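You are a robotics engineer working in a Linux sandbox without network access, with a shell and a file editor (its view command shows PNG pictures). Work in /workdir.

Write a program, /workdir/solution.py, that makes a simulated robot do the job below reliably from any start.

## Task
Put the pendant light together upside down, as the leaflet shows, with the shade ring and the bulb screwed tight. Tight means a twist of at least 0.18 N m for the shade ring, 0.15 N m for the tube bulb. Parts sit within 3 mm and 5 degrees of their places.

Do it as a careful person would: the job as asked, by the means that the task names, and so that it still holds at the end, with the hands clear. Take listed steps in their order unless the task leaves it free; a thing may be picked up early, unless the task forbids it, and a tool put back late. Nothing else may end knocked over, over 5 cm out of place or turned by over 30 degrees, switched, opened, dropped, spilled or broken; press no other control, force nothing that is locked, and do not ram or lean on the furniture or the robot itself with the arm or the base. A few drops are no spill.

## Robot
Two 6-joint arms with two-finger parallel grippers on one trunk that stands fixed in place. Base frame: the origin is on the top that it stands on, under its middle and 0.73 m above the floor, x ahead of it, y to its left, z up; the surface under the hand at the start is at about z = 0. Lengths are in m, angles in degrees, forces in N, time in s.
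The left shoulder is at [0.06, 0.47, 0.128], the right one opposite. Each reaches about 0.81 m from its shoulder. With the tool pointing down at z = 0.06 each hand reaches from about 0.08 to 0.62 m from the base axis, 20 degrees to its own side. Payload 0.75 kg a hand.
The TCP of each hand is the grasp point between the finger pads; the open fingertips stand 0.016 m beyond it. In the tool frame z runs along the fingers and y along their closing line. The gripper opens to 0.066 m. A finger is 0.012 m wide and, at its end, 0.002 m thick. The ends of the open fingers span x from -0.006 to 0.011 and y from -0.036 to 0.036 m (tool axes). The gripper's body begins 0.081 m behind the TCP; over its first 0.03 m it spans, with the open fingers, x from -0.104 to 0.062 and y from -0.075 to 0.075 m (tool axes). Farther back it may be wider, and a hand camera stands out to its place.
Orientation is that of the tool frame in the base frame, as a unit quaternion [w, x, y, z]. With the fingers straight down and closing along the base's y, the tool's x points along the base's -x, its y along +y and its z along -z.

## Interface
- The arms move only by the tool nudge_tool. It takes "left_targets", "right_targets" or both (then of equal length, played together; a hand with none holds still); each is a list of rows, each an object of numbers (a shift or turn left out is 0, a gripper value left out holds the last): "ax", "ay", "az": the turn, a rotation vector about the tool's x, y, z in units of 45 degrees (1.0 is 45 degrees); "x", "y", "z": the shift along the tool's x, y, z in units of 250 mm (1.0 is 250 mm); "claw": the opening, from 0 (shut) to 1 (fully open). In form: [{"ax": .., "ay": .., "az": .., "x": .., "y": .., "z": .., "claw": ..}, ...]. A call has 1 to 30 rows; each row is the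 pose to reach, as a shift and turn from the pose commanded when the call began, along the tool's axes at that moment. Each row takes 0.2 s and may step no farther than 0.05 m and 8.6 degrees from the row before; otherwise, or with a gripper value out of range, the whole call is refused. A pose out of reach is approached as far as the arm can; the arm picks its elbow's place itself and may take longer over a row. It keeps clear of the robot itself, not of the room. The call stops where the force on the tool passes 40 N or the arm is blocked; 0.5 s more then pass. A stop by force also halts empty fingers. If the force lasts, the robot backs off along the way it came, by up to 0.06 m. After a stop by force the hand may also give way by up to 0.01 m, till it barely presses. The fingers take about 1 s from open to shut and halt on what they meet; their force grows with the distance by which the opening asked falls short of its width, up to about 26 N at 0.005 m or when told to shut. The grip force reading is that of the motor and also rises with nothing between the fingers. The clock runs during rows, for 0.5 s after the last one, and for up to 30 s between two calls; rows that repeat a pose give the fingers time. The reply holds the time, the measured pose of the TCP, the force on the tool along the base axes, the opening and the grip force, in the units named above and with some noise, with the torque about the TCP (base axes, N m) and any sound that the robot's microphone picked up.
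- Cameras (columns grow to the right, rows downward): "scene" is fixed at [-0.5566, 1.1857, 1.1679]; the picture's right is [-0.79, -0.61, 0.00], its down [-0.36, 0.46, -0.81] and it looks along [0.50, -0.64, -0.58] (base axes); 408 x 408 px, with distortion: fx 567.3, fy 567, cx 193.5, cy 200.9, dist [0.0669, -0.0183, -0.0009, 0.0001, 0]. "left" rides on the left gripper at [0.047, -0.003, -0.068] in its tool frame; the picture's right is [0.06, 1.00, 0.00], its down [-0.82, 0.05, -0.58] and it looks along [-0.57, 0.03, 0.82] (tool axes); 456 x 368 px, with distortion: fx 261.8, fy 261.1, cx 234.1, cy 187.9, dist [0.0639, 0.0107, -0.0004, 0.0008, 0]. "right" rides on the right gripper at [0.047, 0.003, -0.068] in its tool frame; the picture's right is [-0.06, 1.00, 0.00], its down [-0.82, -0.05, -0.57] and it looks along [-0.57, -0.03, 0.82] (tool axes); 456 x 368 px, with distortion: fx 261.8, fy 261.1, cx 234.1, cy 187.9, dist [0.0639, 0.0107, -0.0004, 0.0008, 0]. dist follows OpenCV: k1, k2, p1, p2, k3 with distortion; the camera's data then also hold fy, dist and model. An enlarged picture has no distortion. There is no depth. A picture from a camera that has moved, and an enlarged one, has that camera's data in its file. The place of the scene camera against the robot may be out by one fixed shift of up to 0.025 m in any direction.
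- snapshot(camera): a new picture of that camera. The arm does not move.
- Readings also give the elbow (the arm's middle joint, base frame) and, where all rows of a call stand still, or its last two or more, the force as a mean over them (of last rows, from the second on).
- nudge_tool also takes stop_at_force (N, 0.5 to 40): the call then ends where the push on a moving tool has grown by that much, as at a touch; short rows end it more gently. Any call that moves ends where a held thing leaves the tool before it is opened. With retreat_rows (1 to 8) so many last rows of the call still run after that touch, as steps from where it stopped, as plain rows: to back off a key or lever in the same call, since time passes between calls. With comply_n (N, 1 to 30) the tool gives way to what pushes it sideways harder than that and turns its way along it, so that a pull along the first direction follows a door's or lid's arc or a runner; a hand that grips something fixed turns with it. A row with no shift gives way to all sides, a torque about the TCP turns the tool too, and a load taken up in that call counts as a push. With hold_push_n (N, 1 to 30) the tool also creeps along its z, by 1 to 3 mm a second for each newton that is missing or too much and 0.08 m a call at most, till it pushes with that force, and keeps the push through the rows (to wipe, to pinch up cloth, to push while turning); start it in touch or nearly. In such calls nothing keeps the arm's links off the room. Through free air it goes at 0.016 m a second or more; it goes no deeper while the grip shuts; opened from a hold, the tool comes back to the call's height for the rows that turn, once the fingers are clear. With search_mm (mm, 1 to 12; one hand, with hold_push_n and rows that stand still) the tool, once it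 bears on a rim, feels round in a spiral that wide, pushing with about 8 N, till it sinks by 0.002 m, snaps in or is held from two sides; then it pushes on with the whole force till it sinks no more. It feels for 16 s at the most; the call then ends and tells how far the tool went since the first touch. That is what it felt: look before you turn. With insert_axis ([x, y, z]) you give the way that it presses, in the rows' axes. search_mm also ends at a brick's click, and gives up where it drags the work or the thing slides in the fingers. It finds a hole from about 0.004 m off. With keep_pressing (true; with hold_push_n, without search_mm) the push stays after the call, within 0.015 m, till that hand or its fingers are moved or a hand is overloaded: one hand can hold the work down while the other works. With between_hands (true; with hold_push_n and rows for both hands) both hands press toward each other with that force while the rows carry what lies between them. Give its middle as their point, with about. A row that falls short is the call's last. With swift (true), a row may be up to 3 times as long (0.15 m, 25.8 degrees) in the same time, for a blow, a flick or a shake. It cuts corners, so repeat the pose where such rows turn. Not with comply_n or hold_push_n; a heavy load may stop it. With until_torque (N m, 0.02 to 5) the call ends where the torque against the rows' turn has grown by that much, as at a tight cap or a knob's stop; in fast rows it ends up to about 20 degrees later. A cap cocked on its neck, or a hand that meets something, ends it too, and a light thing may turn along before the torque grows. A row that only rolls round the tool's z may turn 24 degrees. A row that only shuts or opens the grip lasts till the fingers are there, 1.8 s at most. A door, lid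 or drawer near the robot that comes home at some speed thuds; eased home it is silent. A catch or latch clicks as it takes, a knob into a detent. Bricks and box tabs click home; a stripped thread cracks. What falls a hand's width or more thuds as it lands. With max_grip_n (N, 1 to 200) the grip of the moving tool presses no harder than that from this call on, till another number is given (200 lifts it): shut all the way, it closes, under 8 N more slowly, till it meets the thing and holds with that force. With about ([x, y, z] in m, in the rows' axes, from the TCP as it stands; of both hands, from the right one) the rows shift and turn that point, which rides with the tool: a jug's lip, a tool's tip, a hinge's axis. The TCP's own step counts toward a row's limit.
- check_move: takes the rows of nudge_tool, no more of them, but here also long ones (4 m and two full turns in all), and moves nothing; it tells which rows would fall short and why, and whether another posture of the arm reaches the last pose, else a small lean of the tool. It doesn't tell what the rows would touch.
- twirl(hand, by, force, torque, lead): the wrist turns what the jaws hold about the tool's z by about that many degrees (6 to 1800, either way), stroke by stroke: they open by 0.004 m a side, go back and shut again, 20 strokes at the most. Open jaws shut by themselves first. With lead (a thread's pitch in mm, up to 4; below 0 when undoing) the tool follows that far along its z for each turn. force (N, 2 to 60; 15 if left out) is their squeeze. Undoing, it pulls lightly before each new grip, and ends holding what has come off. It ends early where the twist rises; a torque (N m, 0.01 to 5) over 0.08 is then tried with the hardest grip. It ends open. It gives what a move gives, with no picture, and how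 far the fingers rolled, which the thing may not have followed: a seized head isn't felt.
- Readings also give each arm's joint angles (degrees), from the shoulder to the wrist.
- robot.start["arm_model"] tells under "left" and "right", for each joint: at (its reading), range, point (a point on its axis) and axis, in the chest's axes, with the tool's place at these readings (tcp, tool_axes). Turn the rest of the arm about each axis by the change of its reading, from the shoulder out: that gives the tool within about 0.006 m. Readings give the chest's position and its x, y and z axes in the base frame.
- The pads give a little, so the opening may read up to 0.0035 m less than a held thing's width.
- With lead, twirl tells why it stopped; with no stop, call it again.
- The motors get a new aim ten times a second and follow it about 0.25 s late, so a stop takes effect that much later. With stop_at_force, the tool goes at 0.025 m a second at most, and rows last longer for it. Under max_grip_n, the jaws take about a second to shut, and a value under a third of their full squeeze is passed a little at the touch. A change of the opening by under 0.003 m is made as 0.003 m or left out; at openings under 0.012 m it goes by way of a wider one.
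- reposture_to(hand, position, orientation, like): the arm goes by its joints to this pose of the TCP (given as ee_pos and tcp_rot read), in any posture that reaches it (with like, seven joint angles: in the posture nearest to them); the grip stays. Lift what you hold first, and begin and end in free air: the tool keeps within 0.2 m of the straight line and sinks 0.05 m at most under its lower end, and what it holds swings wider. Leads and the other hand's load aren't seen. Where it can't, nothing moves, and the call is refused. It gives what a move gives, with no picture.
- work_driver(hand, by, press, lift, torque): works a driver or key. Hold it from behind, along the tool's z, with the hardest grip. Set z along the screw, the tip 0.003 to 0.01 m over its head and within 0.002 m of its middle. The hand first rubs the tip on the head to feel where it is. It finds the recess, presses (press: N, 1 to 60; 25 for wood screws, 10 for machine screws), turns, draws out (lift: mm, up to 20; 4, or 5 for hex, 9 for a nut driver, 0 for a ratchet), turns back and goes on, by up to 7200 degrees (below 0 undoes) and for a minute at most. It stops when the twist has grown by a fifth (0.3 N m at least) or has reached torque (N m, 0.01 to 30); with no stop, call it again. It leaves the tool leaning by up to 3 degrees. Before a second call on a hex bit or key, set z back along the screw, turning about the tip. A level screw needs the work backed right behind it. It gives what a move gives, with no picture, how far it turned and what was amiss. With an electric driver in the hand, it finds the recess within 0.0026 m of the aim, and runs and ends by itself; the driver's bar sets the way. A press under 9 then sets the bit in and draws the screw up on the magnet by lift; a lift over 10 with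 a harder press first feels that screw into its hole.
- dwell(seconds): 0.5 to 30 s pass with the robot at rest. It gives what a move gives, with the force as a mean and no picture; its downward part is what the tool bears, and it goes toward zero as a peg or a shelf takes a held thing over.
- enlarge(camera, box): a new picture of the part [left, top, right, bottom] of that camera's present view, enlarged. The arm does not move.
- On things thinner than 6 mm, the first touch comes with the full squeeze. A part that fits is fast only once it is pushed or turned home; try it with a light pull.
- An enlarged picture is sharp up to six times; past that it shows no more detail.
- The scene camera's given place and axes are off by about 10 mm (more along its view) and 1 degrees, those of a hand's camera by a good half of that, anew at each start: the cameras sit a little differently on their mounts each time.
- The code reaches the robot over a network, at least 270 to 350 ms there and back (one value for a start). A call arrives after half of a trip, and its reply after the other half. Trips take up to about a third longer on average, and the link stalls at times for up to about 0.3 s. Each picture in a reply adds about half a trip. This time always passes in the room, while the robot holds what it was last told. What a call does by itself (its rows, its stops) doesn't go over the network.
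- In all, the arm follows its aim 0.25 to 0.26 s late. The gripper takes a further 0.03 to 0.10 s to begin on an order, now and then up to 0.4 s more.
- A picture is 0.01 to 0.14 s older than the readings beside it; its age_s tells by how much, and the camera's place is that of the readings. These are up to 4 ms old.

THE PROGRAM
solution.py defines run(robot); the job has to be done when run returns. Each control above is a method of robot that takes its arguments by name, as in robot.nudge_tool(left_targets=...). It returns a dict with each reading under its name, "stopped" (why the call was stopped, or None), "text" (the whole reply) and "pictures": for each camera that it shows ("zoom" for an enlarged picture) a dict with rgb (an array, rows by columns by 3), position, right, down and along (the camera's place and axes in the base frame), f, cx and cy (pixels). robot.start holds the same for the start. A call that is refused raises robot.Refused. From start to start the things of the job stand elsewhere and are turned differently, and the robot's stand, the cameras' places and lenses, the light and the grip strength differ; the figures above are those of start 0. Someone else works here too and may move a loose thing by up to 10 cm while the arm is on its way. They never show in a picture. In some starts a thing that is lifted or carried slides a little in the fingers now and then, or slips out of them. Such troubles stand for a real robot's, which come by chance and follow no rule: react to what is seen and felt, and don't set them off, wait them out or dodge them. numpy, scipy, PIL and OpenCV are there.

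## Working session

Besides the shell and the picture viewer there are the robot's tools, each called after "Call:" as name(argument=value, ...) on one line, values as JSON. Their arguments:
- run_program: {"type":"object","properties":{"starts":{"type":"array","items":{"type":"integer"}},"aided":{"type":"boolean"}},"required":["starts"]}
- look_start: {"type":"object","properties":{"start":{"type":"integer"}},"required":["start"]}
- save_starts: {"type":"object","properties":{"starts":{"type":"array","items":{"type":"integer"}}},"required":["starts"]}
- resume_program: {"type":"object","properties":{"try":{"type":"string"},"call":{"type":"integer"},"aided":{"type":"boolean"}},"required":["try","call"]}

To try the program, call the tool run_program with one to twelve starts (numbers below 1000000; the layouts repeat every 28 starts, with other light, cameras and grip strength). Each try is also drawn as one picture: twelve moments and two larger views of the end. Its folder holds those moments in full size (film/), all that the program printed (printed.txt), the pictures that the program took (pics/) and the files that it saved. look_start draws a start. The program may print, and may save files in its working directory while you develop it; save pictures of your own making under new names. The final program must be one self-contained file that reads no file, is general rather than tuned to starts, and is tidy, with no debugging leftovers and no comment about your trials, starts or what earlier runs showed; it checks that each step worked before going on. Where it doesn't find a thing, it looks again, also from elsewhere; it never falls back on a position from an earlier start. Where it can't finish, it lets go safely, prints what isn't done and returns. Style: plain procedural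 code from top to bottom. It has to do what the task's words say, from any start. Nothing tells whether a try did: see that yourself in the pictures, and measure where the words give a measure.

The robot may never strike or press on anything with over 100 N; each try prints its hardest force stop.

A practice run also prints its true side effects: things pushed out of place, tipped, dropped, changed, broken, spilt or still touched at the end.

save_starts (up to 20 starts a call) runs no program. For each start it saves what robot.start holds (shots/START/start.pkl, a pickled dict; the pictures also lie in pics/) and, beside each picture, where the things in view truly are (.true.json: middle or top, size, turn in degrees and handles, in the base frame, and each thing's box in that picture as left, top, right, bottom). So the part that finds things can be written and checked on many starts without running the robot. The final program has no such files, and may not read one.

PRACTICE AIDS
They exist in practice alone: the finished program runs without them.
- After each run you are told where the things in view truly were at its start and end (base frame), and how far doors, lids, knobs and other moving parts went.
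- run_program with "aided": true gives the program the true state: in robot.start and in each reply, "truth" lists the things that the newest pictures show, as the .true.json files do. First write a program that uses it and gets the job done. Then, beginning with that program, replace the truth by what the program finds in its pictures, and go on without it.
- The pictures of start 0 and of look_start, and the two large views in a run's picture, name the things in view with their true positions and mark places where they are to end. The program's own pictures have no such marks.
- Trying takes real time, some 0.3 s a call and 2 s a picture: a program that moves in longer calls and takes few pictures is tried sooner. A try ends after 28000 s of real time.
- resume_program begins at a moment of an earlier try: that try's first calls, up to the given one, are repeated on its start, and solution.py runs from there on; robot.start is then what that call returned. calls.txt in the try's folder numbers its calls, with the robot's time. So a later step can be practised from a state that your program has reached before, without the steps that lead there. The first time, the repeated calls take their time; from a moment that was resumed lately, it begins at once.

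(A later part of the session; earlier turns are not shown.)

```bash
cd /workdir && cat src/c_find.py src/d_plan.py
```

```text
# ---------------------------------------------------------------- finding things

CELL = 0.0025
GRID = np.stack(np.meshgrid(np.arange(0.0, 0.66, CELL), np.arange(-0.62, 0.56, CELL), indexing="ij"), -1)


def stencil(name, heading):
    """Seen from above and turned by heading: the cells that a thing covers and those around it."""
    span = np.arange(-48, 49) * CELL if name == "shade" else np.arange(-32, 33) * CELL
    x, y = np.meshgrid(span, span, indexing="ij")
    along, across = np.moveaxis(np.stack([x, y], -1) @ spin(heading)[:2, :2], -1, 0)
    radius = np.hypot(x, y)
    if name == "body":
        edge = np.maximum(abs(along), abs(across))
        return edge < 0.055, (edge > 0.065) & (edge < 0.078)
    if name == "shade":
        return (radius > 0.03) & (radius < 0.085), (radius > 0.1) & (radius < 0.115)
    if name == "bulb":
        glass = np.hypot(along - np.clip(along, -0.003, 0.034), across)
        neck = (along > -0.05) & (along < 0) & (abs(across) < np.maximum(0.011, 0.019 + 0.3 * along))
        inside = (glass < 0.019) | neck
        near, far = (cv2.dilate(inside.astype(np.uint8), cv2.getStructuringElement(cv2.MORPH_ELLIPSE, (k, k))) > 0
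                     for k in (5, 11))
        return inside, far & ~near
    return (radius > 0.019) & (radius < 0.027), (radius < 0.011) | (radius > 0.033) & (radius < 0.038)


def lying_pose(name, place, heading, level):
    """A thing as it would lie on a level with its middle over this place."""
    if name == "bulb":
        turn = spin(heading)[:3, :3] @ rotation([0, np.pi / 2, 0])
        return frame(turn, [*place, level + BULB_RADIUS] - turn[:, 2] * BULB_LENGTH / 2)
    return frame(spin(heading)[:3, :3], [*place, level])


def local_mean(values, shown, cells):
    """The mean of the shown values under a stencil at each place; nan where too few are shown."""
    kernel = (cells / cells.sum()).astype(np.float32)
    share, total = (cv2.filter2D(image, -1, kernel, borderType=cv2.BORDER_CONSTANT) for image in (shown, shown * values))
    return np.where(share > 0.65, total / np.maximum(share, 0.1), np.nan)


def peaks(view, name, level, region=True):
    """Likely (place, heading) pairs of a thing, from the picture laid flat at a level."""
    points = np.c_[GRID.reshape(-1, 2), np.full(GRID[..., 0].size, level)]
    in_camera = carry(inv(camera_pose(view)), points)
    pixels = project(view, in_camera)
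    shown = (sample(view["free"], pixels) * (in_camera[:, 2] > 0.02)).reshape(GRID.shape[:2]).astype(np.float32)
    colour = "gold" if name == "body" else COLOUR[name]
    match = sample(view["maps"][colour], pixels).reshape(shown.shape)
    headings = {"body": range(-45, 45, 9), "bulb": range(0, 360, 12)}.get(name, [0])
    scores = []
    for heading in headings:
        inside, around = stencil(name, heading)
        if name == "bulb":      # it has to stand out from the brightest of what is around it
            backdrop = np.log(np.maximum(local_mean(np.exp(3 * match), shown, around), 1)) / 3
        else:
            backdrop = local_mean(match, shown, around)
        scores.append(np.nan_to_num(local_mean(match, shown, inside) - backdrop))
    best, which = np.max(scores, 0) * region, np.argmax(scores, 0)
    found = []
    while len(found) < 4 and best.max() > 0.15:
        cell = np.unravel_index(best.argmax(), best.shape)
        found.append((GRID[cell], headings[which[cell]]))
        best[norm(GRID - GRID[cell], axis=2) < max(0.035, RADIUS[name])] = 0
    return found


def leaning(name, centre, around, slopes):
    """Poses of a round part that slopes down by these angles away from another thing's axis."""
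    outward = centre - places[around][:3, 3]
    turns = (spin(np.degrees(np.arctan2(outward[1], outward[0])))[:3, :3] @ rotation([0, slope, 0]) for slope in slopes)
    return [frame(turn, centre - turn[:, 2] * HEIGHT[name] / 2) for turn in turns]


def guesses(view, name):
    """Likely poses of a thing: on the bench and, for the part in work, also on the lamp."""
    if name == "body":
        return [lying_pose(name, *peak, 0) for peak in peaks(view, name, PLATE_TOP)]
    poses = []
    for place, heading in peaks(view, name, {"shade": 0.045, "bulb": 0.03}.get(name, 0.022)):
        pose = lying_pose(name, place, heading, BOARD_TOP)
        if name in RINGS and in_dish([*place, 0.04]):
            centre = np.r_[place, ground([[*place, 0.04]], name)[0] + HEIGHT[name] / 2 + 0.003]
            poses += leaning(name, centre, "shade", (0, -0.35))
        poses.append(settled(name, pose) if name in RINGS else pose)
    if name == in_work():
        poses += [home(name, lift=lift) for lift in (0, 0.011)]
        if name in RINGS:
            for place, _ in peaks(view, name, 0.142, norm(GRID - places["body"][:2, 3], axis=2) < 0.08):
                poses += leaning(name, np.r_[place, 0.135 + HEIGHT[name] / 2], "body", (0, -0.35, 0.35, 0.8))
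    return poses


def measure(view, name, guess, doubt_of_guess, span, blockers=()):
    """Fit a thing near a guessed pose (base frame); the result's "world" is where it is. None if it isn't."""
    camera = camera_pose(view)
    result = fit(view, name, inv(camera) @ guess, doubt_of_guess, span,
                 [(other, inv(camera) @ pose) for other, pose in blockers])
    result["world"] = camera @ result["pose"]
    return result if result["share"] > 0.6 and result["count"] >= 20 else None


def plausible(name, pose):
    """Whether a thing could lie so: on something, and not inside a fixture or another part."""
    centre = middle(name, pose)
    if name == "body":
        return abs(pose[2, 3]) < 0.04
    local = carry(inv(places["body"]), [centre])
    if centre[2] > 0.1:
        return name == in_work() and norm(local[0, :2]) < 0.085 and centre[2] < 0.2
    return (-0.012 < centre[2] - ground([centre], name)[0] < 0.045
            and box_distance(FIXTURES, local) > (0.016 if name == "bulb" else 0)
            and all(norm(centre - middle(other, there)) > 0.025 for other, there in others(name) if other != "shade"))


def hiding(name):
    """The things that may hide a part."""
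    return others(name) + [("foot", places["body"])]


def quality(result):
    return result["share"] * result["count"] ** 0.5


def find(view, name):
    """Seek a thing anywhere in a picture. The result's "merit" tells how sure and near it is."""
    found = []
    for guess in guesses(view, name):
        if name in ("body", "shade"):
            result = measure(view, name, guess, doubt(0.012, 0.012, 4, 5), 0.012, hiding(name) if name == "shade" else ())
        else:
            result = measure(view, name, guess, doubt(0.008, 0.008, 10), 0.007, hiding(name))
        edge_on = result and name in RINGS and abs(unit(result["pose"][:3, 3]) @ result["pose"][:3, 2]) < 0.4
        if result and result["share"] > 0.67 and not edge_on and plausible(name, result["world"]):
            result["merit"] = result["share"] * min(1, result["count"] / 60) - 0.5 * norm(result["pose"][:3, 3])
            found.append(result)
    return max(found, key=lambda result: result["merit"], default=None)


def settled(name, pose, unsure=0.3):
    """A measured pose as the part would rest there, with its y axis level. A slope under unsure counts as none."""
    centre, axis = middle(name, pose), pose[:3, 2] * (np.sign(pose[2, 2]) if name in RINGS else 1)
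    heading, slope = np.degrees(np.arctan2(axis[1], axis[0])), np.arccos(np.clip(axis[2], -1, 1))
    local = carry(inv(places["body"]), centre)[:2]
    overhang = local - np.clip(local, *np.outer([-1, 1], np.subtract(BOARD_HALF, 0.003)))
    if name in RINGS and (0 if slope > 0.2 else 0.006) < norm(overhang) < 0.027 and slope < 0.7:
        heading = np.degrees(np.arctan2(*(places["body"][:2, :2] @ overhang)[::-1]))
        slope = np.arcsin(BOARD_TOP / (RADIUS[name] + max(0, norm(overhang) - 0.005)))
    elif slope < (0.06 if name == "shade" else 0.1 if centre[2] > 0.1 else unsure):
        heading, slope = 0, 0
    turn = spin(heading)[:3, :3] @ rotation([0, slope, 0])
    lowest = ground([centre], name, -0.003)[0] + (BULB_RADIUS if name == "bulb" else HEIGHT[name] / 2)
    centre[2] = max(centre[2], lowest - 0.002)
    return frame(turn, centre - turn[:, 2] * HEIGHT[name] / 2)


# ---------------------------------------------------------------- room for the hands

def box_points(low, high):
    spans = (np.linspace(a, b, int((b - a) / 0.012) + 2) for a, b in zip(low, high))
    points = np.array(list(itertools.product(*spans)))
    return points[(np.isclose(points, low) | np.isclose(points, high)).any(1)]


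# The gripper behind its fingers, in the tool's frame: rail, camera, housing and wrist.
HAND_POINTS = np.vstack([box_points(low, high) for low, high in (
    ((-0.032, -0.075, -0.115), (0.032, 0.075, -0.081)),
    ((0.03, -0.016, -0.105), (0.062, 0.016, -0.065)),
    ((-0.09, -0.025, -0.12), (-0.03, 0.025, -0.1)),
    ((-0.106, -0.025, -0.165), (-0.03, 0.025, -0.12)),
    ((-0.04, -0.04, -0.24), (0.04, 0.04, -0.115)))])
# Boxes as (middle, half size). Around the body: its plate, the battens, the block and the leaflet.
FIXTURES = [((0, 0, 0), (0.061, 0.061, PLATE_TOP)), ((0, 0, 0), (0.07, 0.05, 0.03)), ((0, 0, 0), (0.05, 0.07, 0.03)),
            ((0.06, -0.24, 0), (0.025, 0.025, 0.034)), ((0.4, 0.465, 0), (0.25, 0.3, 0.27))]
# What parts may lie on: the board, the washer's sticks and the plate.
SUPPORTS = [((0, 0, 0), (*BOARD_HALF, BOARD_TOP)), ((0.06, -0.14, 0), (0.028, 0.017, 0.02)), FIXTURES[0]]
# In the base frame: the robot's mast and the feet of its arms.
ROBOT_PARTS = [((0, 0, 0.5), (0.04, 0.04, 0.5)), ((0.06, 0.47, 0.1), (0.07, 0.07, 0.1)),
               ((0.06, -0.47, 0.1), (0.07, 0.07, 0.1))]


def finger_points(opening):
    return np.array([(x, side * (opening / 2 + y), FINGERTIP - back)
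                     for back in np.r_[0, 0.004, 0.008:0.1:0.008] for side in (-1, 1)
                     for x in np.linspace(-0.004 - 0.28 * back, 0.01 + 0.22 * back, 3)
                     for y in (0, 0.003 + min(0.47 * back, 0.025))])


def part_points(name, pose):
    return carry(pose, np.vstack([circle(radius, height, 16)[0] for radius, height in PROFILE[name]]))


def box_distance(boxes, points):
    centres, halves = np.array(boxes).transpose(1, 0, 2)
    beyond = abs(points[:, None] - centres) - halves
    return (norm(np.maximum(beyond, 0), axis=2) + np.minimum(beyond.max(2), 0)).min()


def profile_distance(profile, points):
    corners = np.array(profile)
    flat = np.c_[np.hypot(points[:, 0], points[:, 1]), points[:, 2]]
    flat = flat[((flat < corners.max(0) + 0.06) & (flat > corners.min(0) - 0.06)).all(1)]
    offsets, steps = flat[:, None] - corners[:-1], np.diff(corners, axis=0)
    part = np.clip((offsets * steps).sum(2) / (steps ** 2).sum(1), 0, 1)
    return norm(offsets - part[..., None] * steps, axis=2).min(initial=0.06)


def dish_level(points):
    """Height of the shade's inside under each point that is in or over it, else 0."""
    if "shade" not in places:
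        return np.zeros(len(points))
    local = carry(inv(places["shade"]), points)
    radius = norm(local[:, :2], axis=1)
    above = local[:, 2] - np.interp(radius, [0.047, 0.0935], [0.0025, 0.0315])
    return np.where((radius < SHADE_RADIUS) & (above > -0.015), np.asarray(points)[:, 2] - above, 0)


def in_dish(point):
    return dish_level([point])[0] > 0


def ground(points, name, margin=0.0):
    """Height of what a part, or the fingers that take it, would meet under each point."""
    local, level = carry(inv(places["body"]), points), np.zeros(len(points))
    for centre, half in SUPPORTS:
        level[(abs(local - centre) < np.add(half, margin))[:, :2].all(1)] = half[2]
    return level if name == "shade" else np.maximum(level, dish_level(points))


def clearance(points, things):
    """Least distance from the points to the robot, the fixtures and the given (name, pose) things."""
    local = carry(inv(places["body"]), points)
    return min(box_distance(ROBOT_PARTS, points), box_distance(FIXTURES, local), profile_distance(STEM, local),
               *(profile_distance(PROFILE[name], carry(inv(pose), points)) for name, pose in things))


def others(name):
    return [(other, pose) for other, pose in places.items() if other != name]


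def in_work():
    """The part that is to be fitted or tightened next."""
    return next((name for name in SEAT if name not in (tight if name in THREAD else fitted)), None)


def lamp(body):
    """The body and the parts on it, as (name, pose) things."""
    return [("body", body), ("foot", body)] + [(part, home(part, body)) for part in fitted]


def home(name, body=None, lift=0.0):
    """A part's pose on the body."""
    body = places["body"] if body is None else body
    return frame(place=body[:3, 3] + [0, 0, SEAT[name] + lift])


# ---------------------------------------------------------------- planning grips

# A way to grip: the point between the pads in the part's frame and in the tool's, the opening to
# come with, the width held, and the leans (degrees from the part's axis) that the tool may have.
Grip = namedtuple("Grip", "on_part on_tool opening width leans")
RING_LEANS = (15, 0, 30, -15, 45, -30, -45)
TIP = (0.003, 0, 0.011)
# Per part: first the grip for fitting it, then a narrow one for getting it out of a tight spot.
GRIPS = {name: [Grip((0, 0, height), TIP, FULL_OPENING, 2 * RADIUS[name], RING_LEANS),
                Grip((0, 0.023, height), TIP, 0.022, 0.007, RING_LEANS)]
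         for name, height in (("collar", 0.007), ("washer", 0.002), ("ring", 0.008))}
GRIPS["shade"] = [Grip((0, 0.094, 0.036), TIP, 0.026, 0.004, (0,))]
GRIPS["bulb"] = [Grip((0, 0, 0.062), (0.0035, 0, 0.003), 0.062, 0.043, (-45, -38, -52, 45, -70, 70, -90, 90, 0)),
                 Grip((0, 0, 0.015), TIP, 0.04, 0.026, (-90, 90, -110, 110, -130, 130))]
ENOUGH_ROOM = 0.012


def backed(tool, rise):
    """The tool drawn back along its fingers till it is this much higher."""
    return shifted(tool, tool[:3, 2] * rise / tool[2, 2])


def way_out(tool, rise):
    """The way from a grip: first straight up, then back along the fingers."""
    return backed(shifted(tool, [0, 0, min(rise, 0.02)]), max(rise - 0.02, 0))


def aloft(tool, load=None):
    """The tool raised till it clears the lamp with its load, a (name, hold) pair."""
    points = np.vstack([HAND_POINTS, finger_points(0), *([part_points(load[0], inv(load[1]))] if load else [])])
    top = SEAT["shade"] + SHADE_HEIGHT if "shade" in fitted else SOCKET_TOP + 0.01
    return shifted(tool, [0, 0, max(0, top + 0.02 - carry(tool, points)[:, 2].min())])


def room_at(hand, name, tool, hold, opening, things):
    """Least room for the hand on its way to and from a grip; None if it can't get there."""
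    path = [way_out(tool, rise) for rise in np.arange(0, 0.061, 0.01)]
    top = aloft(path[-1], (name, hold))
    if any(posture(hand, pose) is None for pose in (top, tool)):
        return None
    centre = middle(name, tool @ inv(hold))
    if ground([centre], name)[0] > 0.025 or in_dish(centre):    # the fingertips may touch what it lies on
        path[0] = way_out(tool, 0.008)
    path += [shifted(path[-1], [0, 0, rise]) for rise in np.arange(0.015, top[2, 3] - path[-1][2, 3], 0.015)]
    shape, low = np.vstack([HAND_POINTS, finger_points(opening)]), carry(tool, HAND_POINTS)
    return min(ENOUGH_ROOM, (low[:, 2] - ground(low, name, 0.005)).min(),
               clearance(np.vstack([carry(pose, shape) for pose in path]), things))


def lean_of(hold):
    return np.degrees(np.arctan2(hold[2, 0], -hold[2, 2]))


def fitting_turn(hand, name, hold, body, spare_reach=0.0):
    """The best turn about the socket (a pose) for fitting a part that is held so; None if there is none."""
    if name == "bulb" and not -65 < lean_of(hold) < -28:     # else the hand's camera can't see its neck
        return None
    shape = np.vstack([HAND_POINTS, finger_points(GRIPS[name][0].opening)[48:]])
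    things, choices = [("shade", home("shade", body))] * (name not in ("collar", "shade")), []
    for turn in map(spin, range(0, 360, 10)):
        tool = home(name, body, 0.003) @ turn @ hold
        high = aloft(tool, (name, hold))
        angles = posture(hand, high)
        stretch = norm(wrist_offset(hand, high))
        if (angles is not None and stretch < arms[hand]["reach"] - spare_reach
                and clearance(carry(tool, shape), things) > 0.006):
            choices.append((max(stretch, 0.55) + 0.005 * abs(angles[5]), len(choices), turn))
    return min(choices)[2] if choices else None


def grip_choices(name, pose, grip, hands, for_fitting):
    """The (cost, hand, lean, tool pose) of all ways to apply a grip that keep the fingertips off the ground."""
    tips = np.vstack([finger_points(width)[:12] for width in (grip.opening, grip.width)])
    best_lean = 15 if name in RINGS else grip.leans[0]
    for lean, yaw in itertools.product(grip.leans, range(0, 360, 15)):
        tool = pose @ spin(yaw) @ frame(downward(0, lean), grip.on_part - downward(0, lean) @ grip.on_tool)
        ends = carry(tool, tips)
        floor = ground(ends, name, 0.004)
        rise = max(0, (floor - ends[:, 2]).max() + (-0.002 if name == "washer" else 0.0015))
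        if tool[2, 2] < -0.57 and abs(tool[2, 1]) < 0.15 and rise < 0.007:
            tool[2, 3] += rise
            cost = rise + 0.002 * (tilt(tool) / 45) ** 2 + 0.02 * abs(tool[2, 1])
            cost += 2 * np.ptp(floor) * (name == "washer")      # else the fingers might take its sticks too
            cost += 0.005 * for_fitting * ((lean - best_lean) / 45) ** 2
            for hand in hands:
                turning = norm(difference(tool_pose(hand), tool)[3:])
                repeats = sum(which == hand and norm(difference(failed, tool) * [10, 10, 10, 1, 1, 1]) < 0.55
                              for which, failed in failed_grips)
                effort = 0.005 * norm(wrist_offset(hand, tool)) + 0.0005 * turning + 0.0015 * (turning > 0.25)
                yield cost + effort + 0.004 * repeats, hand, lean, tool


def plan_grip(name, pose, things, hands=HANDS, for_fitting=True):
    """The best (hand, tool pose, grip) for taking a part at a pose; None if there is no room or reach."""
    for grip in GRIPS[name][:1 if for_fitting else 2]:
        best, best_score, fits = None, -np.inf, {}
        for cost, hand, lean, tool in sorted(grip_choices(name, pose, grip, hands, for_fitting), key=lambda c: c[0]):
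            if ENOUGH_ROOM - cost <= best_score:
                break
            hold = inv(pose) @ tool
            if (hand, lean) not in fits:
                fits[hand, lean] = not for_fitting or fitting_turn(hand, name, hold, places["body"], 0.01) is not None
            room = room_at(hand, name, tool, hold, grip.opening, things) if fits[hand, lean] else None
            if room is not None and room > 0.004 and room - cost > best_score:
                best, best_score = (hand, tool, grip), room - cost
        if best:
            return best
    return None


def plan_spot(hand, name, hold):
    """A free, level place to lay a held part from which it can be taken for fitting; None if there is none."""
    things = others(name)
    later = things + [("shade", home("shade"))] * (name in ("washer", "ring", "bulb"))
    here, spots = tool_pose(hand)[:2, 3], []
    far_side = places["body"][0, 3] + BOARD_HALF[0] - 0.03      # the bench ends soon beyond the board
    for place in itertools.product(np.arange(0.11, far_side, 0.025), np.arange(-0.38, 0.39, 0.025)):
        around = circle(max(RADIUS[name], HEIGHT[name] / 2) + 0.006, 0.025, 16)[0] + [*place, 0]
        level, free = ground(around, name), clearance(around, things)
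        if np.ptp(level) == 0 and free > 0.015 and norm(place - places["body"][:2, 3]) > 0.15:
            spots.append((0.05 * norm(place - here) - free, place, level[0]))
    for _, place, level in sorted(spots):
        toward = arms[hand]["point"][1][:2] - place
        for heading in np.degrees(np.arctan2(toward[1], toward[0])) + np.array([0, 60, -60, 120, -120, 180]):
            spot = lying_pose(name, place, heading, level)
            if (spot @ hold)[2, 2] > 0:
                spot = spot @ spin(180)
            if (room_at(hand, name, spot @ hold, hold, arms[hand]["grip"].opening, things) or 0) > 0.008:
                if plan_grip(name, spot, later):
                    return spot
                if name != "bulb":
                    break
    return None
```

```bash
cd /workdir && cat src/e_steps.py
```

```text
# ---------------------------------------------------------------- going about

def lookout(hand, spread):
    """A pose from which a hand's camera looks across the bench from its own side."""
    side = 1 if hand == "left" else -1
    return frame(downward(-90 * side), [0.27, side * spread, 0.3])


def rise(hand):
    """Take a hand up to where it can cross the bench."""
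    tool = tool_pose(hand)
    if tool[2, 3] < 0.08:
        tool = way_out(tool, 0.09 - tool[2, 3])
        move(hand, tool, stride=0.015)
    high = aloft(tool, arms[hand]["holds"])
    while posture(hand, high) is None and high[2, 3] > tool[2, 3]:
        high[2, 3] -= 0.003
    if high[2, 3] > tool[2, 3] + 0.008:
        move(hand, high, stride=0.02)


def park(hand):
    if not arms[hand]["parked"]:
        rise(hand)
        move(hand, lookout(hand, 0.44))
        arms[hand]["parked"] = True


def travel(hand, target, opening=None):
    """Go up, across and down to a pose, with the other hand out of the way."""
    park(HANDS[hand == "right"])
    arms[hand]["parked"] = False
    rise(hand)
    high = aloft(target, arms[hand]["holds"])
    move(hand, high, opening, stride=0.025)
    if high[2, 3] > target[2, 3]:
        move(hand, target, stride=0.02)


# ---------------------------------------------------------------- looking round

SURE = 0.6      # the merit from which a find is trusted


def learn_from(view):
    """Add what a picture shows of the body and the shade to the calibration."""
    for name in ("body", "shade"):
        found = find(view, name) if name == "body" or "body" in places else None
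        if found:
            pose = found["world"]
            heading = np.degrees(np.arctan2(pose[1, 0], pose[0, 0]))
            places.setdefault(name, lying_pose(name, pose[:2, 3], heading, 0 if name == "body" else BOARD_TOP))
            found = measure(view, name, frame(places[name][:3, :3], pose[:3, 3]),
                            doubt(0.01, 0.01, 4, 3 if name == "body" else 0.01), 0.008)
        if found:
            note(view, name, found)
    calibrate()


def survey():
    """Calibrate both arms on their fingers, the body and the shade, and find the loose parts."""
    views = []
    for hand in HANDS[::-1]:
        park(hand)
    for hand, side in zip(HANDS, (-1, 1)):
        for opening in (0.025, 0.045, FULL_OPENING):
            set_claw(hand, opening)
            sight_fingers(look(hand))
        calibrate()
        for spread in (0.44, 0.29, 0.15):
            travel(hand, lookout(hand, spread))
            views.append(look(hand))
            learn_from(views[-1])
        if "body" not in places:
            raise RuntimeError("the pendant body is not in sight")
        for yaw, lean, offset in ((40, -10, (-0.07, 0.08)), (130, -5, (0.03, 0.11))):
            place = places["body"][:3, 3] + [offset[0], side * offset[1], 0.24]
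            if posture(hand, frame(downward(-side * yaw, lean), place)) is not None:
                travel(hand, frame(downward(-side * yaw, lean), place))
                views.append(look(hand))
                learn_from(views[-1])
    for hand in HANDS:
        arms[hand]["socket"] = places["body"]
    for name in ("bulb", "washer", "collar", "ring"):
        found = [result for result in (find(view, name) for view in views) if result]
        best = max(found, key=lambda result: result["merit"], default=None)
        if best and best["merit"] > SURE:
            places[name] = settled(name, best["world"])
        elif best:
            lost[name] = middle(name, best["world"])


def overlook(point):
    """The (hand, pose) stations, one or none, from which a camera looks down on a point."""
    hand = min(HANDS, key=lambda hand: norm(point[:2] - arms[hand]["point"][1][:2]))
    outward = unit((point - arms[hand]["point"][1]) * [1, 1, 0])
    for back in (0.02, 0.06, 0.1, -0.02, 0.15):
        place = [*point[:2], 0.26] - back * outward
        pose = frame(downward(np.degrees(np.arctan2(outward[1], outward[0]))), place)
        if posture(hand, pose) is not None and clearance(carry(pose, HAND_POINTS), []) > 0.02:
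            return [(hand, pose)]
    return []


def seek(name):
    """Look for a part: where it was last, then from one place after another, and closer where it seems to be."""
    last = lost.get(name, np.array([0.3, -0.4, 0]))
    stations = [(hand, lookout(hand, spread)) for hand in HANDS for spread in (0.44, 0.29, 0.15)]
    for point in itertools.product((0.1, 0.42), (-0.42, -0.2, 0.05, 0.27), [0]):
        stations += overlook(np.array(point))
    stations += overlook(places["body"][:3, 3])
    stations = overlook(last) + sorted(stations, key=lambda station: norm(station[1][:2, 3] - last[:2]))
    tried, found = [], []
    while stations:
        hand, pose = stations.pop(0)
        travel(hand, pose, FULL_OPENING)
        result = find(look(hand), name)
        if result:
            found.append(result)
            centre = middle(name, result["world"])
            if result["merit"] > SURE:
                break
            if all(norm(centre - point) > 0.03 for point in tried):
                tried.append(centre)
                stations[:0] = overlook(centre)
    best = max(found, key=lambda result: result["merit"], default=None)
    if not best or best["merit"] < SURE - 0.2:
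        raise RuntimeError(f"the {name} is not in sight")
    places[name] = settled(name, best["world"])


def look_again(hand, name):
    """Measure a part and its neighbours anew, from close by."""
    view = look(hand)
    for part in sorted(set(places) - {"body", *fitted}, key=lambda part: part == name):
        was = middle(part, places[part])
        if norm((was - middle(name, places[name]))[:2]) < 0.22:
            found = [measure(view, part, places[part], doubt(0.004, 0.003, 6), 0.006, hiding(part))]
            if not found[0] or found[0]["share"] < 0.9:
                found += [result for result in [find(view, part)] if result and result["merit"] > SURE]
            best = max(filter(None, found), key=quality, default=None)
            if best and norm(middle(part, best["world"]) - was) < 0.13:
                places[part] = settled(part, best["world"], 0.16 if part == name else 0.3)
            elif part == name:
                lost[name] = middle(name, places.pop(name))
                raise RuntimeError(f"the {name} is no longer there")


def measure_socket(view, guess, load=()):
    """The body's pose, from the socket or from a part that is fitted round it; None if they aren't seen."""
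    for name in ["ring"] if "ring" in tight else ["body"] + ["washer"] * ("washer" in fitted):
        seat, top = (np.eye(4), SOCKET_TOP) if name == "body" else (home(name, np.eye(4)), HEIGHT[name])
        blockers = [thing for thing in lamp(guess) if thing[0] not in (name, "foot")] + list(load)
        found = measure(view, name, guess @ seat, doubt(0.003, 0.002, 0.4, 1), 0.005, blockers)
        if found:
            return frame(guess[:3, :3], carry(found["world"], [0, 0, top]) - [0, 0, seat[2, 3] + top])
    return None


def socket_view(tool):
    """A pose near a fitting pose, turned alike, from which the camera sees the socket well."""
    top = places["body"][:3, 3] + [0, 0, SOCKET_TOP]
    aside = tool[:3, 1] * (tool[:3, 1] @ (tool[:3, 3] - top)) / 2
    return backed(frame(tool[:3, :3], top + aside), 0.06)


def sight_socket(hand, tool):
    """Measure where the body stands for this arm when its hand is turned like this tool pose."""
    for shift in (np.zeros(3), -0.02 * unit(wrist_offset(hand, tool)), 0.03 * tool[:3, 0], -0.03 * tool[:3, 0]):
        pose = shifted(socket_view(tool), shift * [1, 1, 0])
        if posture(hand, aloft(pose)) is not None:
            travel(hand, pose, FULL_OPENING)
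            body = measure_socket(look(hand), places["body"])
            if body is not None:
                return body
    raise RuntimeError("the socket is not in sight")


# ---------------------------------------------------------------- taking and laying down

def grips(hand, width):
    """Whether the fingers hold something of this width."""
    return max(0.001, width - 0.006) < reading(hand, "grip_width") < width + 0.003


def measure_hold(hand, view, blockers=()):
    """See how the part sits in the fingers; it may have slid or swung. False if it isn't seen there."""
    (name, hold), grip = arms[hand]["holds"], arms[hand]["grip"]
    if not grips(hand, grip.width):
        lose_hold(hand)
    hold = spin(-np.degrees(np.arctan2(-hold[0, 1], hold[1, 1]))) @ hold
    tool, pivot, found = camera_pose(view) @ inv(mount(hand)), frame(place=grip.on_tool), []
    unmoved = measure(view, name, tool @ inv(hold), doubt(0.0001, 0.0001, 0.1), 0.001, blockers)
    if blockers and unmoved and unmoved["share"] > 0.85:
        return True
    unsure = np.r_[0.004, 0.002, 0.004, np.radians([3 if grip.on_part[1] else 1, 6, 0.01])]
    slides = [(0, 0, 0), (0.004, 0, 0), (-0.004, 0, 0), (0, 0, -0.004), (0, 0, 0.004), (0, 0, -0.008)]
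    for swing in (0, 15, -15) if blockers else (0, 15, -15, 35, -35):
        guess = tool @ pivot @ frame(rotation([0, np.radians(swing), 0])) @ inv(pivot) @ inv(hold)
        found += filter(None, (measure(view, name, guess @ frame(place=slide), unsure, 0.004, blockers)
                               for slide in slides))
        if any(result["share"] > 0.75 for result in found):
            break
    if found:
        hold = inv(max(found, key=quality)["world"]) @ tool
    arms[hand]["holds"] = name, hold
    return bool(found)


def descend(hand, tool):
    for _ in range(3):
        move(hand, tool, stride=0.006)
        if tool_pose(hand)[2, 3] < tool[2, 3] + 0.0015:
            break


def approach(hand, name, for_fitting):
    """Come down toward a part, looking twice on the way. Gives the tool pose and the grip for it."""
    height = None
    for _ in range(7):
        plan = plan_grip(name, places[name], others(name), [hand], for_fitting)
        if plan is None:
            raise RuntimeError(f"the {hand} hand has no room to grip the {name}")
        _, tool, grip = plan
        arms[hand]["origin"] = tool
        miss = difference(tool_pose(hand), way_out(tool, height or 0))
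        if height is None or norm(miss[:3]) > 0.02 or norm(miss[3:]) > 0.3 or grip is not arms[hand]["grip"]:
            height, arms[hand]["grip"] = 0.06, grip
            travel(hand, way_out(tool, height), grip.opening)
        elif height > 0.04:
            height = 0.038
            move(hand, way_out(tool, height), stride=0.015)
        else:
            return tool, grip
        look_again(hand, name)
    raise RuntimeError(f"the {name} doesn't lie still")


def pick_up(hand, name, for_fitting):
    """Grip a part, lift it and see that it came along."""
    tool, grip = approach(hand, name, for_fitting)
    move(hand, way_out(tool, 0.02), stride=0.012)
    trim(hand, tool[:3, 3])
    descend(hand, tool)
    if name != "washer":
        trim(hand, tool[:3, 3], tolerance=0.0015)
    hold = inv(places[name]) @ tool_pose(hand)
    set_claw(hand, 0)
    if not grips(hand, grip.width):
        set_claw(hand, grip.opening)
        raise RuntimeError(f"the fingers missed the {name}")
    arms[hand]["holds"] = name, hold
    del places[name]
    move(hand, way_out(tool, 0.02), stride=0.006)
    move(hand, way_out(tool, 0.06), stride=0.015)
    if not measure_hold(hand, look(hand)) and for_fitting:
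        raise RuntimeError(f"the {name} is not seen in the fingers")


def let_go(hand):
    places[arms[hand]["holds"][0]] = held_pose(hand)
    arms[hand]["holds"] = None
    set_claw(hand, arms[hand]["grip"].opening)


def lay_down(hand):
    """Lay the held part on a free place from which it can be taken well, or else where it came from."""
    name, hold = arms[hand]["holds"]
    spot = plan_spot(hand, name, hold)
    tool = arms[hand]["origin"] if spot is None else spot @ hold
    points = np.vstack([carry(tool, finger_points(arms[hand]["grip"].width)), part_points(name, tool @ inv(hold))])
    tool = shifted(tool, [0, 0, max(0, (ground(points, name) - points[:, 2]).max())])
    travel(hand, way_out(tool, 0.06))
    move(hand, way_out(tool, 0.02), stride=0.012)
    descend(hand, tool)
    let_go(hand)
    places[name] = settled(name, places[name])
    rise(hand)


def move_aside(name):
    plan = plan_grip(name, places[name], others(name), for_fitting=False)
    if plan is None:
        lost[name] = middle(name, places.pop(name))
        raise RuntimeError(f"there is no room to grip the {name}")
    pick_up(plan[0], name, for_fitting=False)
    lay_down(plan[0])


# ---------------------------------------------------------------- fitting

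# Heights of a part's lower end: where it meets the socket, and where the hand lets go of it.
ENTRY = {"collar": SOCKET_TOP, "shade": SOCKET_TOP, "washer": SOCKET_TOP, "ring": SOCKET_TOP, "bulb": 0.145}
RELEASE = {"collar": 0.114, "shade": 0.1255, "washer": 0.131, "ring": 0.1415, "bulb": 0.133}


def fitting_pose(hand, name, hold, body, height):
    """The tool's pose with the part upright over the socket, its lower end at this height."""
    turn = fitting_turn(hand, name, hold, body)
    if turn is None:
        raise RuntimeError(f"the {name} sits badly in the fingers")
    return home(name, body, height - SEAT[name]) @ turn @ hold


def look_down(hand, body):
    """Measure the held part and, where it shows beneath it, the socket. Gives the body's pose."""
    view = look(hand)
    measure_hold(hand, view, lamp(body))
    found = measure_socket(view, body, [(arms[hand]["holds"][0], held_pose(hand))])
    return body if found is None else found


def lower(hand, body, goal):
    """Lower the held part along the socket in small steps to a height; where it sticks, circle a little."""
    name, hold = arms[hand]["holds"]
    stalled = 0
    for _ in range(30):
        if ENTRY[name] + 0.002 < held_pose(hand)[2, 3] - body[2, 3] < ENTRY[name] + 0.012:
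            trim(hand, body[:3, 3], inv(hold)[:3, 3])
        before = held_pose(hand)[2, 3] - body[2, 3]
        if before < goal + 0.001 or stalled > (0.007 if before < goal + 0.004 else 0.015):
            break
        step = np.clip(before - goal, 0.002, 0.004)
        aim = shifted(forward(hand, arms[hand]["aim"])[0], [0, 0, -step])
        play(hand, [shifted(aim, point) for point in circle(0.003, 0, 8)[0] if stalled > 0.007] + [aim])
        stalled = max(0, stalled + step - (before - held_pose(hand)[2, 3] + body[2, 3]))


def put_on(hand, body):
    """Carry the held part over the socket, lower it and let go once it is seen to be down."""
    name = arms[hand]["holds"][0]
    for _ in range(3):
        travel(hand, fitting_pose(hand, name, arms[hand]["holds"][1], body, ENTRY[name] + 0.024))
        for _ in range(3):
            body = look_down(hand, body)
            if tilt(held_pose(hand)) < 2 and norm((held_pose(hand) - body)[:2, 3]) < 0.005:
                break
            move(hand, fitting_pose(hand, name, arms[hand]["holds"][1], body, ENTRY[name] + 0.02), stride=0.008)
        lower(hand, body, ENTRY[name] + 0.011)
        body = look_down(hand, body)
        lower(hand, body, RELEASE[name])
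        if measure_hold(hand, look(hand), lamp(body)) and seated(name, held_pose(hand), body):
            let_go(hand)
            move(hand, backed(tool_pose(hand), 0.05 if name == "bulb" else 0.03), stride=0.01)
            return
        rise_needed = body[2, 3] + ENTRY[name] + 0.022 - held_pose(hand)[2, 3]
        move(hand, shifted(tool_pose(hand), [0, 0, rise_needed]), stride=0.008)
        aside = shifted(tool_pose(hand), -0.13 * unit(wrist_offset(hand, tool_pose(hand)) * [1, 1, 0]))
        travel(hand, aloft(aside, arms[hand]["holds"]))
        if not measure_hold(hand, look(hand)):
            break
    raise RuntimeError(f"the {name} doesn't go on")


def seated(name, pose, body):
    """Whether a part at this pose is level on the socket and at least as far down as it goes without turning."""
    offset = pose[:3, 3] - body[:3, 3]
    level = tilt(pose) < (16 if name == "collar" else 8)
    return level and norm(offset[:2]) < 0.006 and SEAT[name] - 0.006 < offset[2] < RELEASE[name] + 0.005


def check_seat(hand, name):
    """See from the side that a part sits on the socket. Gives the height of its lower end."""
    facing = turning_pose(hand, places["body"], 0.22)
    travel(hand, shifted(facing, 0.11 * facing[:3, 0]) @ frame(rotation([0, np.radians(-10), 0])), FULL_OPENING)
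    view = look(hand)
    body = None if name in THREAD else measure_socket(view, places["body"])
    if body is None:
        body = arms[hand]["socket"]
    blockers = [thing for thing in lamp(body) if thing[0] != name]
    found = [measure(view, name, home(name, body, lift), doubt(0.001, 0.005, 5), 0.006, blockers)
             for lift in (0, 0.005, 0.01, 0.017)]
    found = max(filter(None, found), key=quality, default=None)
    if not found:
        lost[name] = middle(name, places.pop(name))
        raise RuntimeError(f"the {name} is not seen on the body")
    places[name] = settled(name, found["world"])
    if not seated(name, found["world"], body):
        raise RuntimeError(f"the {name} doesn't sit well")
    places[name] = home(name)
    return found["world"][2, 3] - body[2, 3]


# ---------------------------------------------------------------- screwing

# Per part: the TCP's height for turning it, the opening between strokes and the thread's pitch.
THREAD = {"ring": (0.154, 0.063, 0.0025), "bulb": (0.19, 0.056, 0.0033)}
STROKE_END = 160        # degrees of the wrist's roll, either way


def roll(hand, degrees, pitch=0.0, rate=10, **options):
    start, count = forward(hand, arms[hand]["aim"])[0], int(abs(degrees) / rate) + 1
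    path = [start @ frame(place=[0, 0, pitch * angle / 360]) @ spin(angle)
            for angle in np.linspace(0, degrees, count + 1)[1:]]
    return play(hand, path, **options)


def wrist_roll(hand):
    """Degrees by which the wrist stands rolled about the tool's z."""
    return reading(hand, "joint angles")[6] * arms[hand]["roll sign"]


def twist(hand):
    """The torque that resists a tightening turn."""
    return reading(hand, "ft_torque")[2]


def turning_hand():
    return min(HANDS, key=lambda hand: norm(wrist_offset(hand, places["body"])))


def turning_pose(hand, body, height):
    """The tool upright over the socket, its camera on the shoulder's side."""
    outward = body[:3, 3] - arms[hand]["point"][1]
    return frame(downward(np.degrees(np.arctan2(outward[1], outward[0]))), body[:3, 3] + [0, 0, height])


def pull_tight(hand, idle):
    """Turn on in small steps. True once the twist is well over what the free thread takes."""
    for _ in range(8):
        roll(hand, 2)
        if twist(hand) > idle + 0.33:
            return True
    return False


def stroke(hand, name, tool, idle):
    """Roll back, grip the part and turn it as far as the wrist goes. True if it is tight then."""
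    roll(hand, -STROKE_END - wrist_roll(hand), rate=20)
    for _ in range(3):
        if abs(tool_pose(hand)[2, 3] - tool[2, 3]) > 0.0015:
            move(hand, tool @ spin(np.degrees(difference(tool, tool_pose(hand))[5])), stride=0.008)
    trim(hand, tool[:3, 3])
    set_claw(hand, 0)
    if not grips(hand, 2 * RADIUS[name]):
        fitted.remove(name)
        lost[name] = middle(name, places.pop(name))
        raise RuntimeError(f"the fingers missed the {name}")
    play(hand, [shifted(forward(hand, resting_aim(hand))[0], [0, 0, -0.002])])
    for _ in range(6):
        if wrist_roll(hand) > STROKE_END - 25:
            break
        if not roll(hand, min(80, STROKE_END - 5 - wrist_roll(hand)), THREAD[name][2], until_torque=0.2):
            idle.append(twist(hand))
        elif pull_tight(hand, np.median(idle)):
            return True
    return False


def screw(name):
    """Turn a part down its thread, stroke by stroke, till it is tight, and see that it is home."""
    hand, (height, opening, _) = turning_hand(), THREAD[name]
    tool = turning_pose(hand, arms[hand]["socket"], height)
    away = shifted(tool, 0.08 * tool[:3, 0] + [0, 0, 0.015] if name == "bulb" else [0, 0, 0.028])
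    travel(hand, away, FULL_OPENING)
    move(hand, tool, stride=0.012)
    idle, done = [0.1], False
    try:
        for _ in range(8):
            done = stroke(hand, name, tool, idle)
            set_claw(hand, opening)
            if done:
                break
    finally:
        set_claw(hand, FULL_OPENING)
        roll(hand, -wrist_roll(hand), rate=20)
        move(hand, away, stride=0.012)
    is_home = check_seat(hand, name) < SEAT[name] + 0.005
    if is_home and not done:    # it has dropped past the start of its thread
        fitted.remove(name)
        transfer(name)
    if not (is_home and done):
        raise RuntimeError(f"the {name} is not both tight and home")
    tight.append(name)


# ---------------------------------------------------------------- the job

MOST_TROUBLES = 12


def may_roll_off():
    """Whether the bulb lies so near the board's edge that it could roll over it."""
    pose = places["bulb"]
    sides = carry(pose, [(0, y, z) for y in (-0.035, 0.035) for z in (0.05, 0.075)])
    return ground([middle("bulb", pose)], "bulb")[0] > 0 and ground(sides, "bulb").min() == 0


def make_room(name):
    """Before a part is fitted, move those that would roll away or be out of reach afterwards."""
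    if name == "collar" and may_roll_off():
        move_aside("bulb")
    if name == "shade":
        for part in ("ring", "bulb", "washer"):
            if not plan_grip(part, places[part], others(part) + [("shade", home("shade"))]):
                move_aside(part)


def transfer(name):
    """Take a part from where it lies and put it on the body. Gives the hand that did it."""
    if not plan_grip(name, places[name], others(name)):
        move_aside(name)
    plan = plan_grip(name, places[name], others(name))
    if plan is None:
        raise RuntimeError(f"the {name} can't be gripped for fitting")
    hand, tool, _ = plan
    body = arms[hand]["socket"]
    if places[name][2, 3] < 0.1:
        if name in THREAD:
            turner = turning_hand()
            arms[turner]["socket"] = sight_socket(turner, turning_pose(turner, places["body"], 0.2))
        body = sight_socket(hand, fitting_pose(hand, name, inv(places[name]) @ tool, places["body"], 0.16))
    pick_up(hand, name, for_fitting=True)
    put_on(hand, body)
    if name == "bulb":
        park(hand)
    return hand


def fit_part(name):
    hand = turning_hand()
    if not seated(name, places[name], places["body"]):
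        make_room(name)
        hand = transfer(name)
    check_seat(turning_hand() if name in THREAD else hand, name)
    fitted.append(name)


def next_step():
    """Do what the job needs next."""
    missing = [name for name in SEAT if name not in places]
    if any("socket" not in arms[hand] for hand in HANDS):
        survey()
    elif missing:
        seek(missing[0])
    elif in_work() in fitted:
        screw(in_work())
    else:
        fit_part(in_work())


def make_safe():
    """Lay down what a hand still holds, open the hands and take them aside."""
    for hand in HANDS:
        for _ in range(3):
            try:
                if arms[hand]["holds"]:
                    lay_down(hand)
                if not arms[hand]["parked"]:
                    set_claw(hand, max(0.026, reading(hand, "grip_width") + 0.006))
                    park(hand)
                break
            except RuntimeError as trouble:
                print(f"Clearing the {hand} hand: {trouble}.")


def run(robot):
    set_up(robot)
    troubles = 0
    while in_work() and troubles < MOST_TROUBLES:
        try:
            next_step()
        except RuntimeError as trouble:
            print(f"Trouble: {trouble}.")
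            troubles += 1
            failed_grips.extend((hand, arms[hand]["origin"]) for hand in HANDS if not arms[hand]["parked"])
            make_safe()
    make_safe()
    undone = [f"the {name} is not fitted" for name in SEAT if name not in fitted]
    undone += [f"the {name} is not tight" for name in THREAD if name in fitted and name not in tight]
    print("Not done: " + ", ".join(undone) + "." if undone else "The pendant light is together.")
```

```bash
cd /workdir && cat dev/t8.py && cat dev/sub.py && cat mk.sh && ls runs | tail -40 | tr '\n' ' '
```

```text
# survey detections vs truth for given run(s): merits of true / false finds
exec(open('/workdir/dev/ev.py').read().split("if __name__")[0])
import copy,multiprocessing as mp
cv2.setNumThreads(1)
def one(a):
    R=Run(a);ims=[];out=[]
    end=[i for i in R.looks if i<=36][-1]
    R.view([i for i in R.looks if i>36][0] if R.looks[-1]>36 else end);keep=copy.deepcopy((arms,places));V=[]
    for i in R.looks:
        if i>36:break
        v=R.view(i)
        if v['opening']>0.06:V.append((i,v))
    for h in HANDS:arms[h]['error']=keep[0][h]['error']
    places.clear();places.update({k:keep[1][k] for k in('body','shade')});fitted.clear()
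    for name in ('bulb','washer','collar','ring'):
        T,F=[],[]
        for i,v in V:
            r=find(v,name);t=np.array(R.truth(0,name)['centre'])
            if r:
                e=(middle(name,r['world'])-places['body'][:3,3]-t+[*R.truth(0,'body')['centre'][:2],0])*1000
                (T if norm(e)<20 else F).append(int(r['merit']*100))
                if norm(e)>20:
                    im=overlay(v,[(name,r['world'],[],(0,255,0))],.8);cv2.putText(im,'%s %d %s %d'%(a[4:],i,name,r['merit']*100),(3,14),0,.5,(0,255,255),1);ims.append((r['merit'],im))
        out.append('%s %s %s'%(name[0],sorted(T)[::-1][:3],'F%s'%sorted(F)[::-1] if F else ''))
    print(a,' | '.join(out),flush=True);return ims
with mp.Pool(2) as p:ims=sum(p.map(one,sys.argv[1:],1),[])
if ims:sheet([im for _,im in sorted(ims,key=lambda x:-x[0])][:8],4)
def sub(p,*pairs):
    p='/workdir/src/'+p if '/' not in p else p
    s=open(p).read()
    for a,b in pairs:
        assert a in s,(p,a)
        s=s.replace(a,b)
    open(p,'w').write(s)
#!/bin/bash
# mk.sh "<files>" [try call]
cd /workdir
{ cat $1; if [ -n "$2" ]; then echo "_RESUME=('$2',$3)"; else echo "_RESUME=None"; fi; cat dev/harness.py; } > solution.py
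python3 -m py_compile solution.py
026_start10 026_start11 026_start12 026_start2 026_start3 026_start4 026_start5 026_start6 026_start7 026_start8 026_start9 027_start1 027_start1r 027_start4 027_start5 027_start5r 028_start1 028_start10 028_start13 028_start14 028_start15 028_start16 028_start17 028_start18 028_start5 028_start7 028_start8 028_start9 029_start0 029_start13 029_start19 029_start20 029_start21 029_start22 029_start23 029_start24 029_start25 029_start26 029_start27 029_start9 
```

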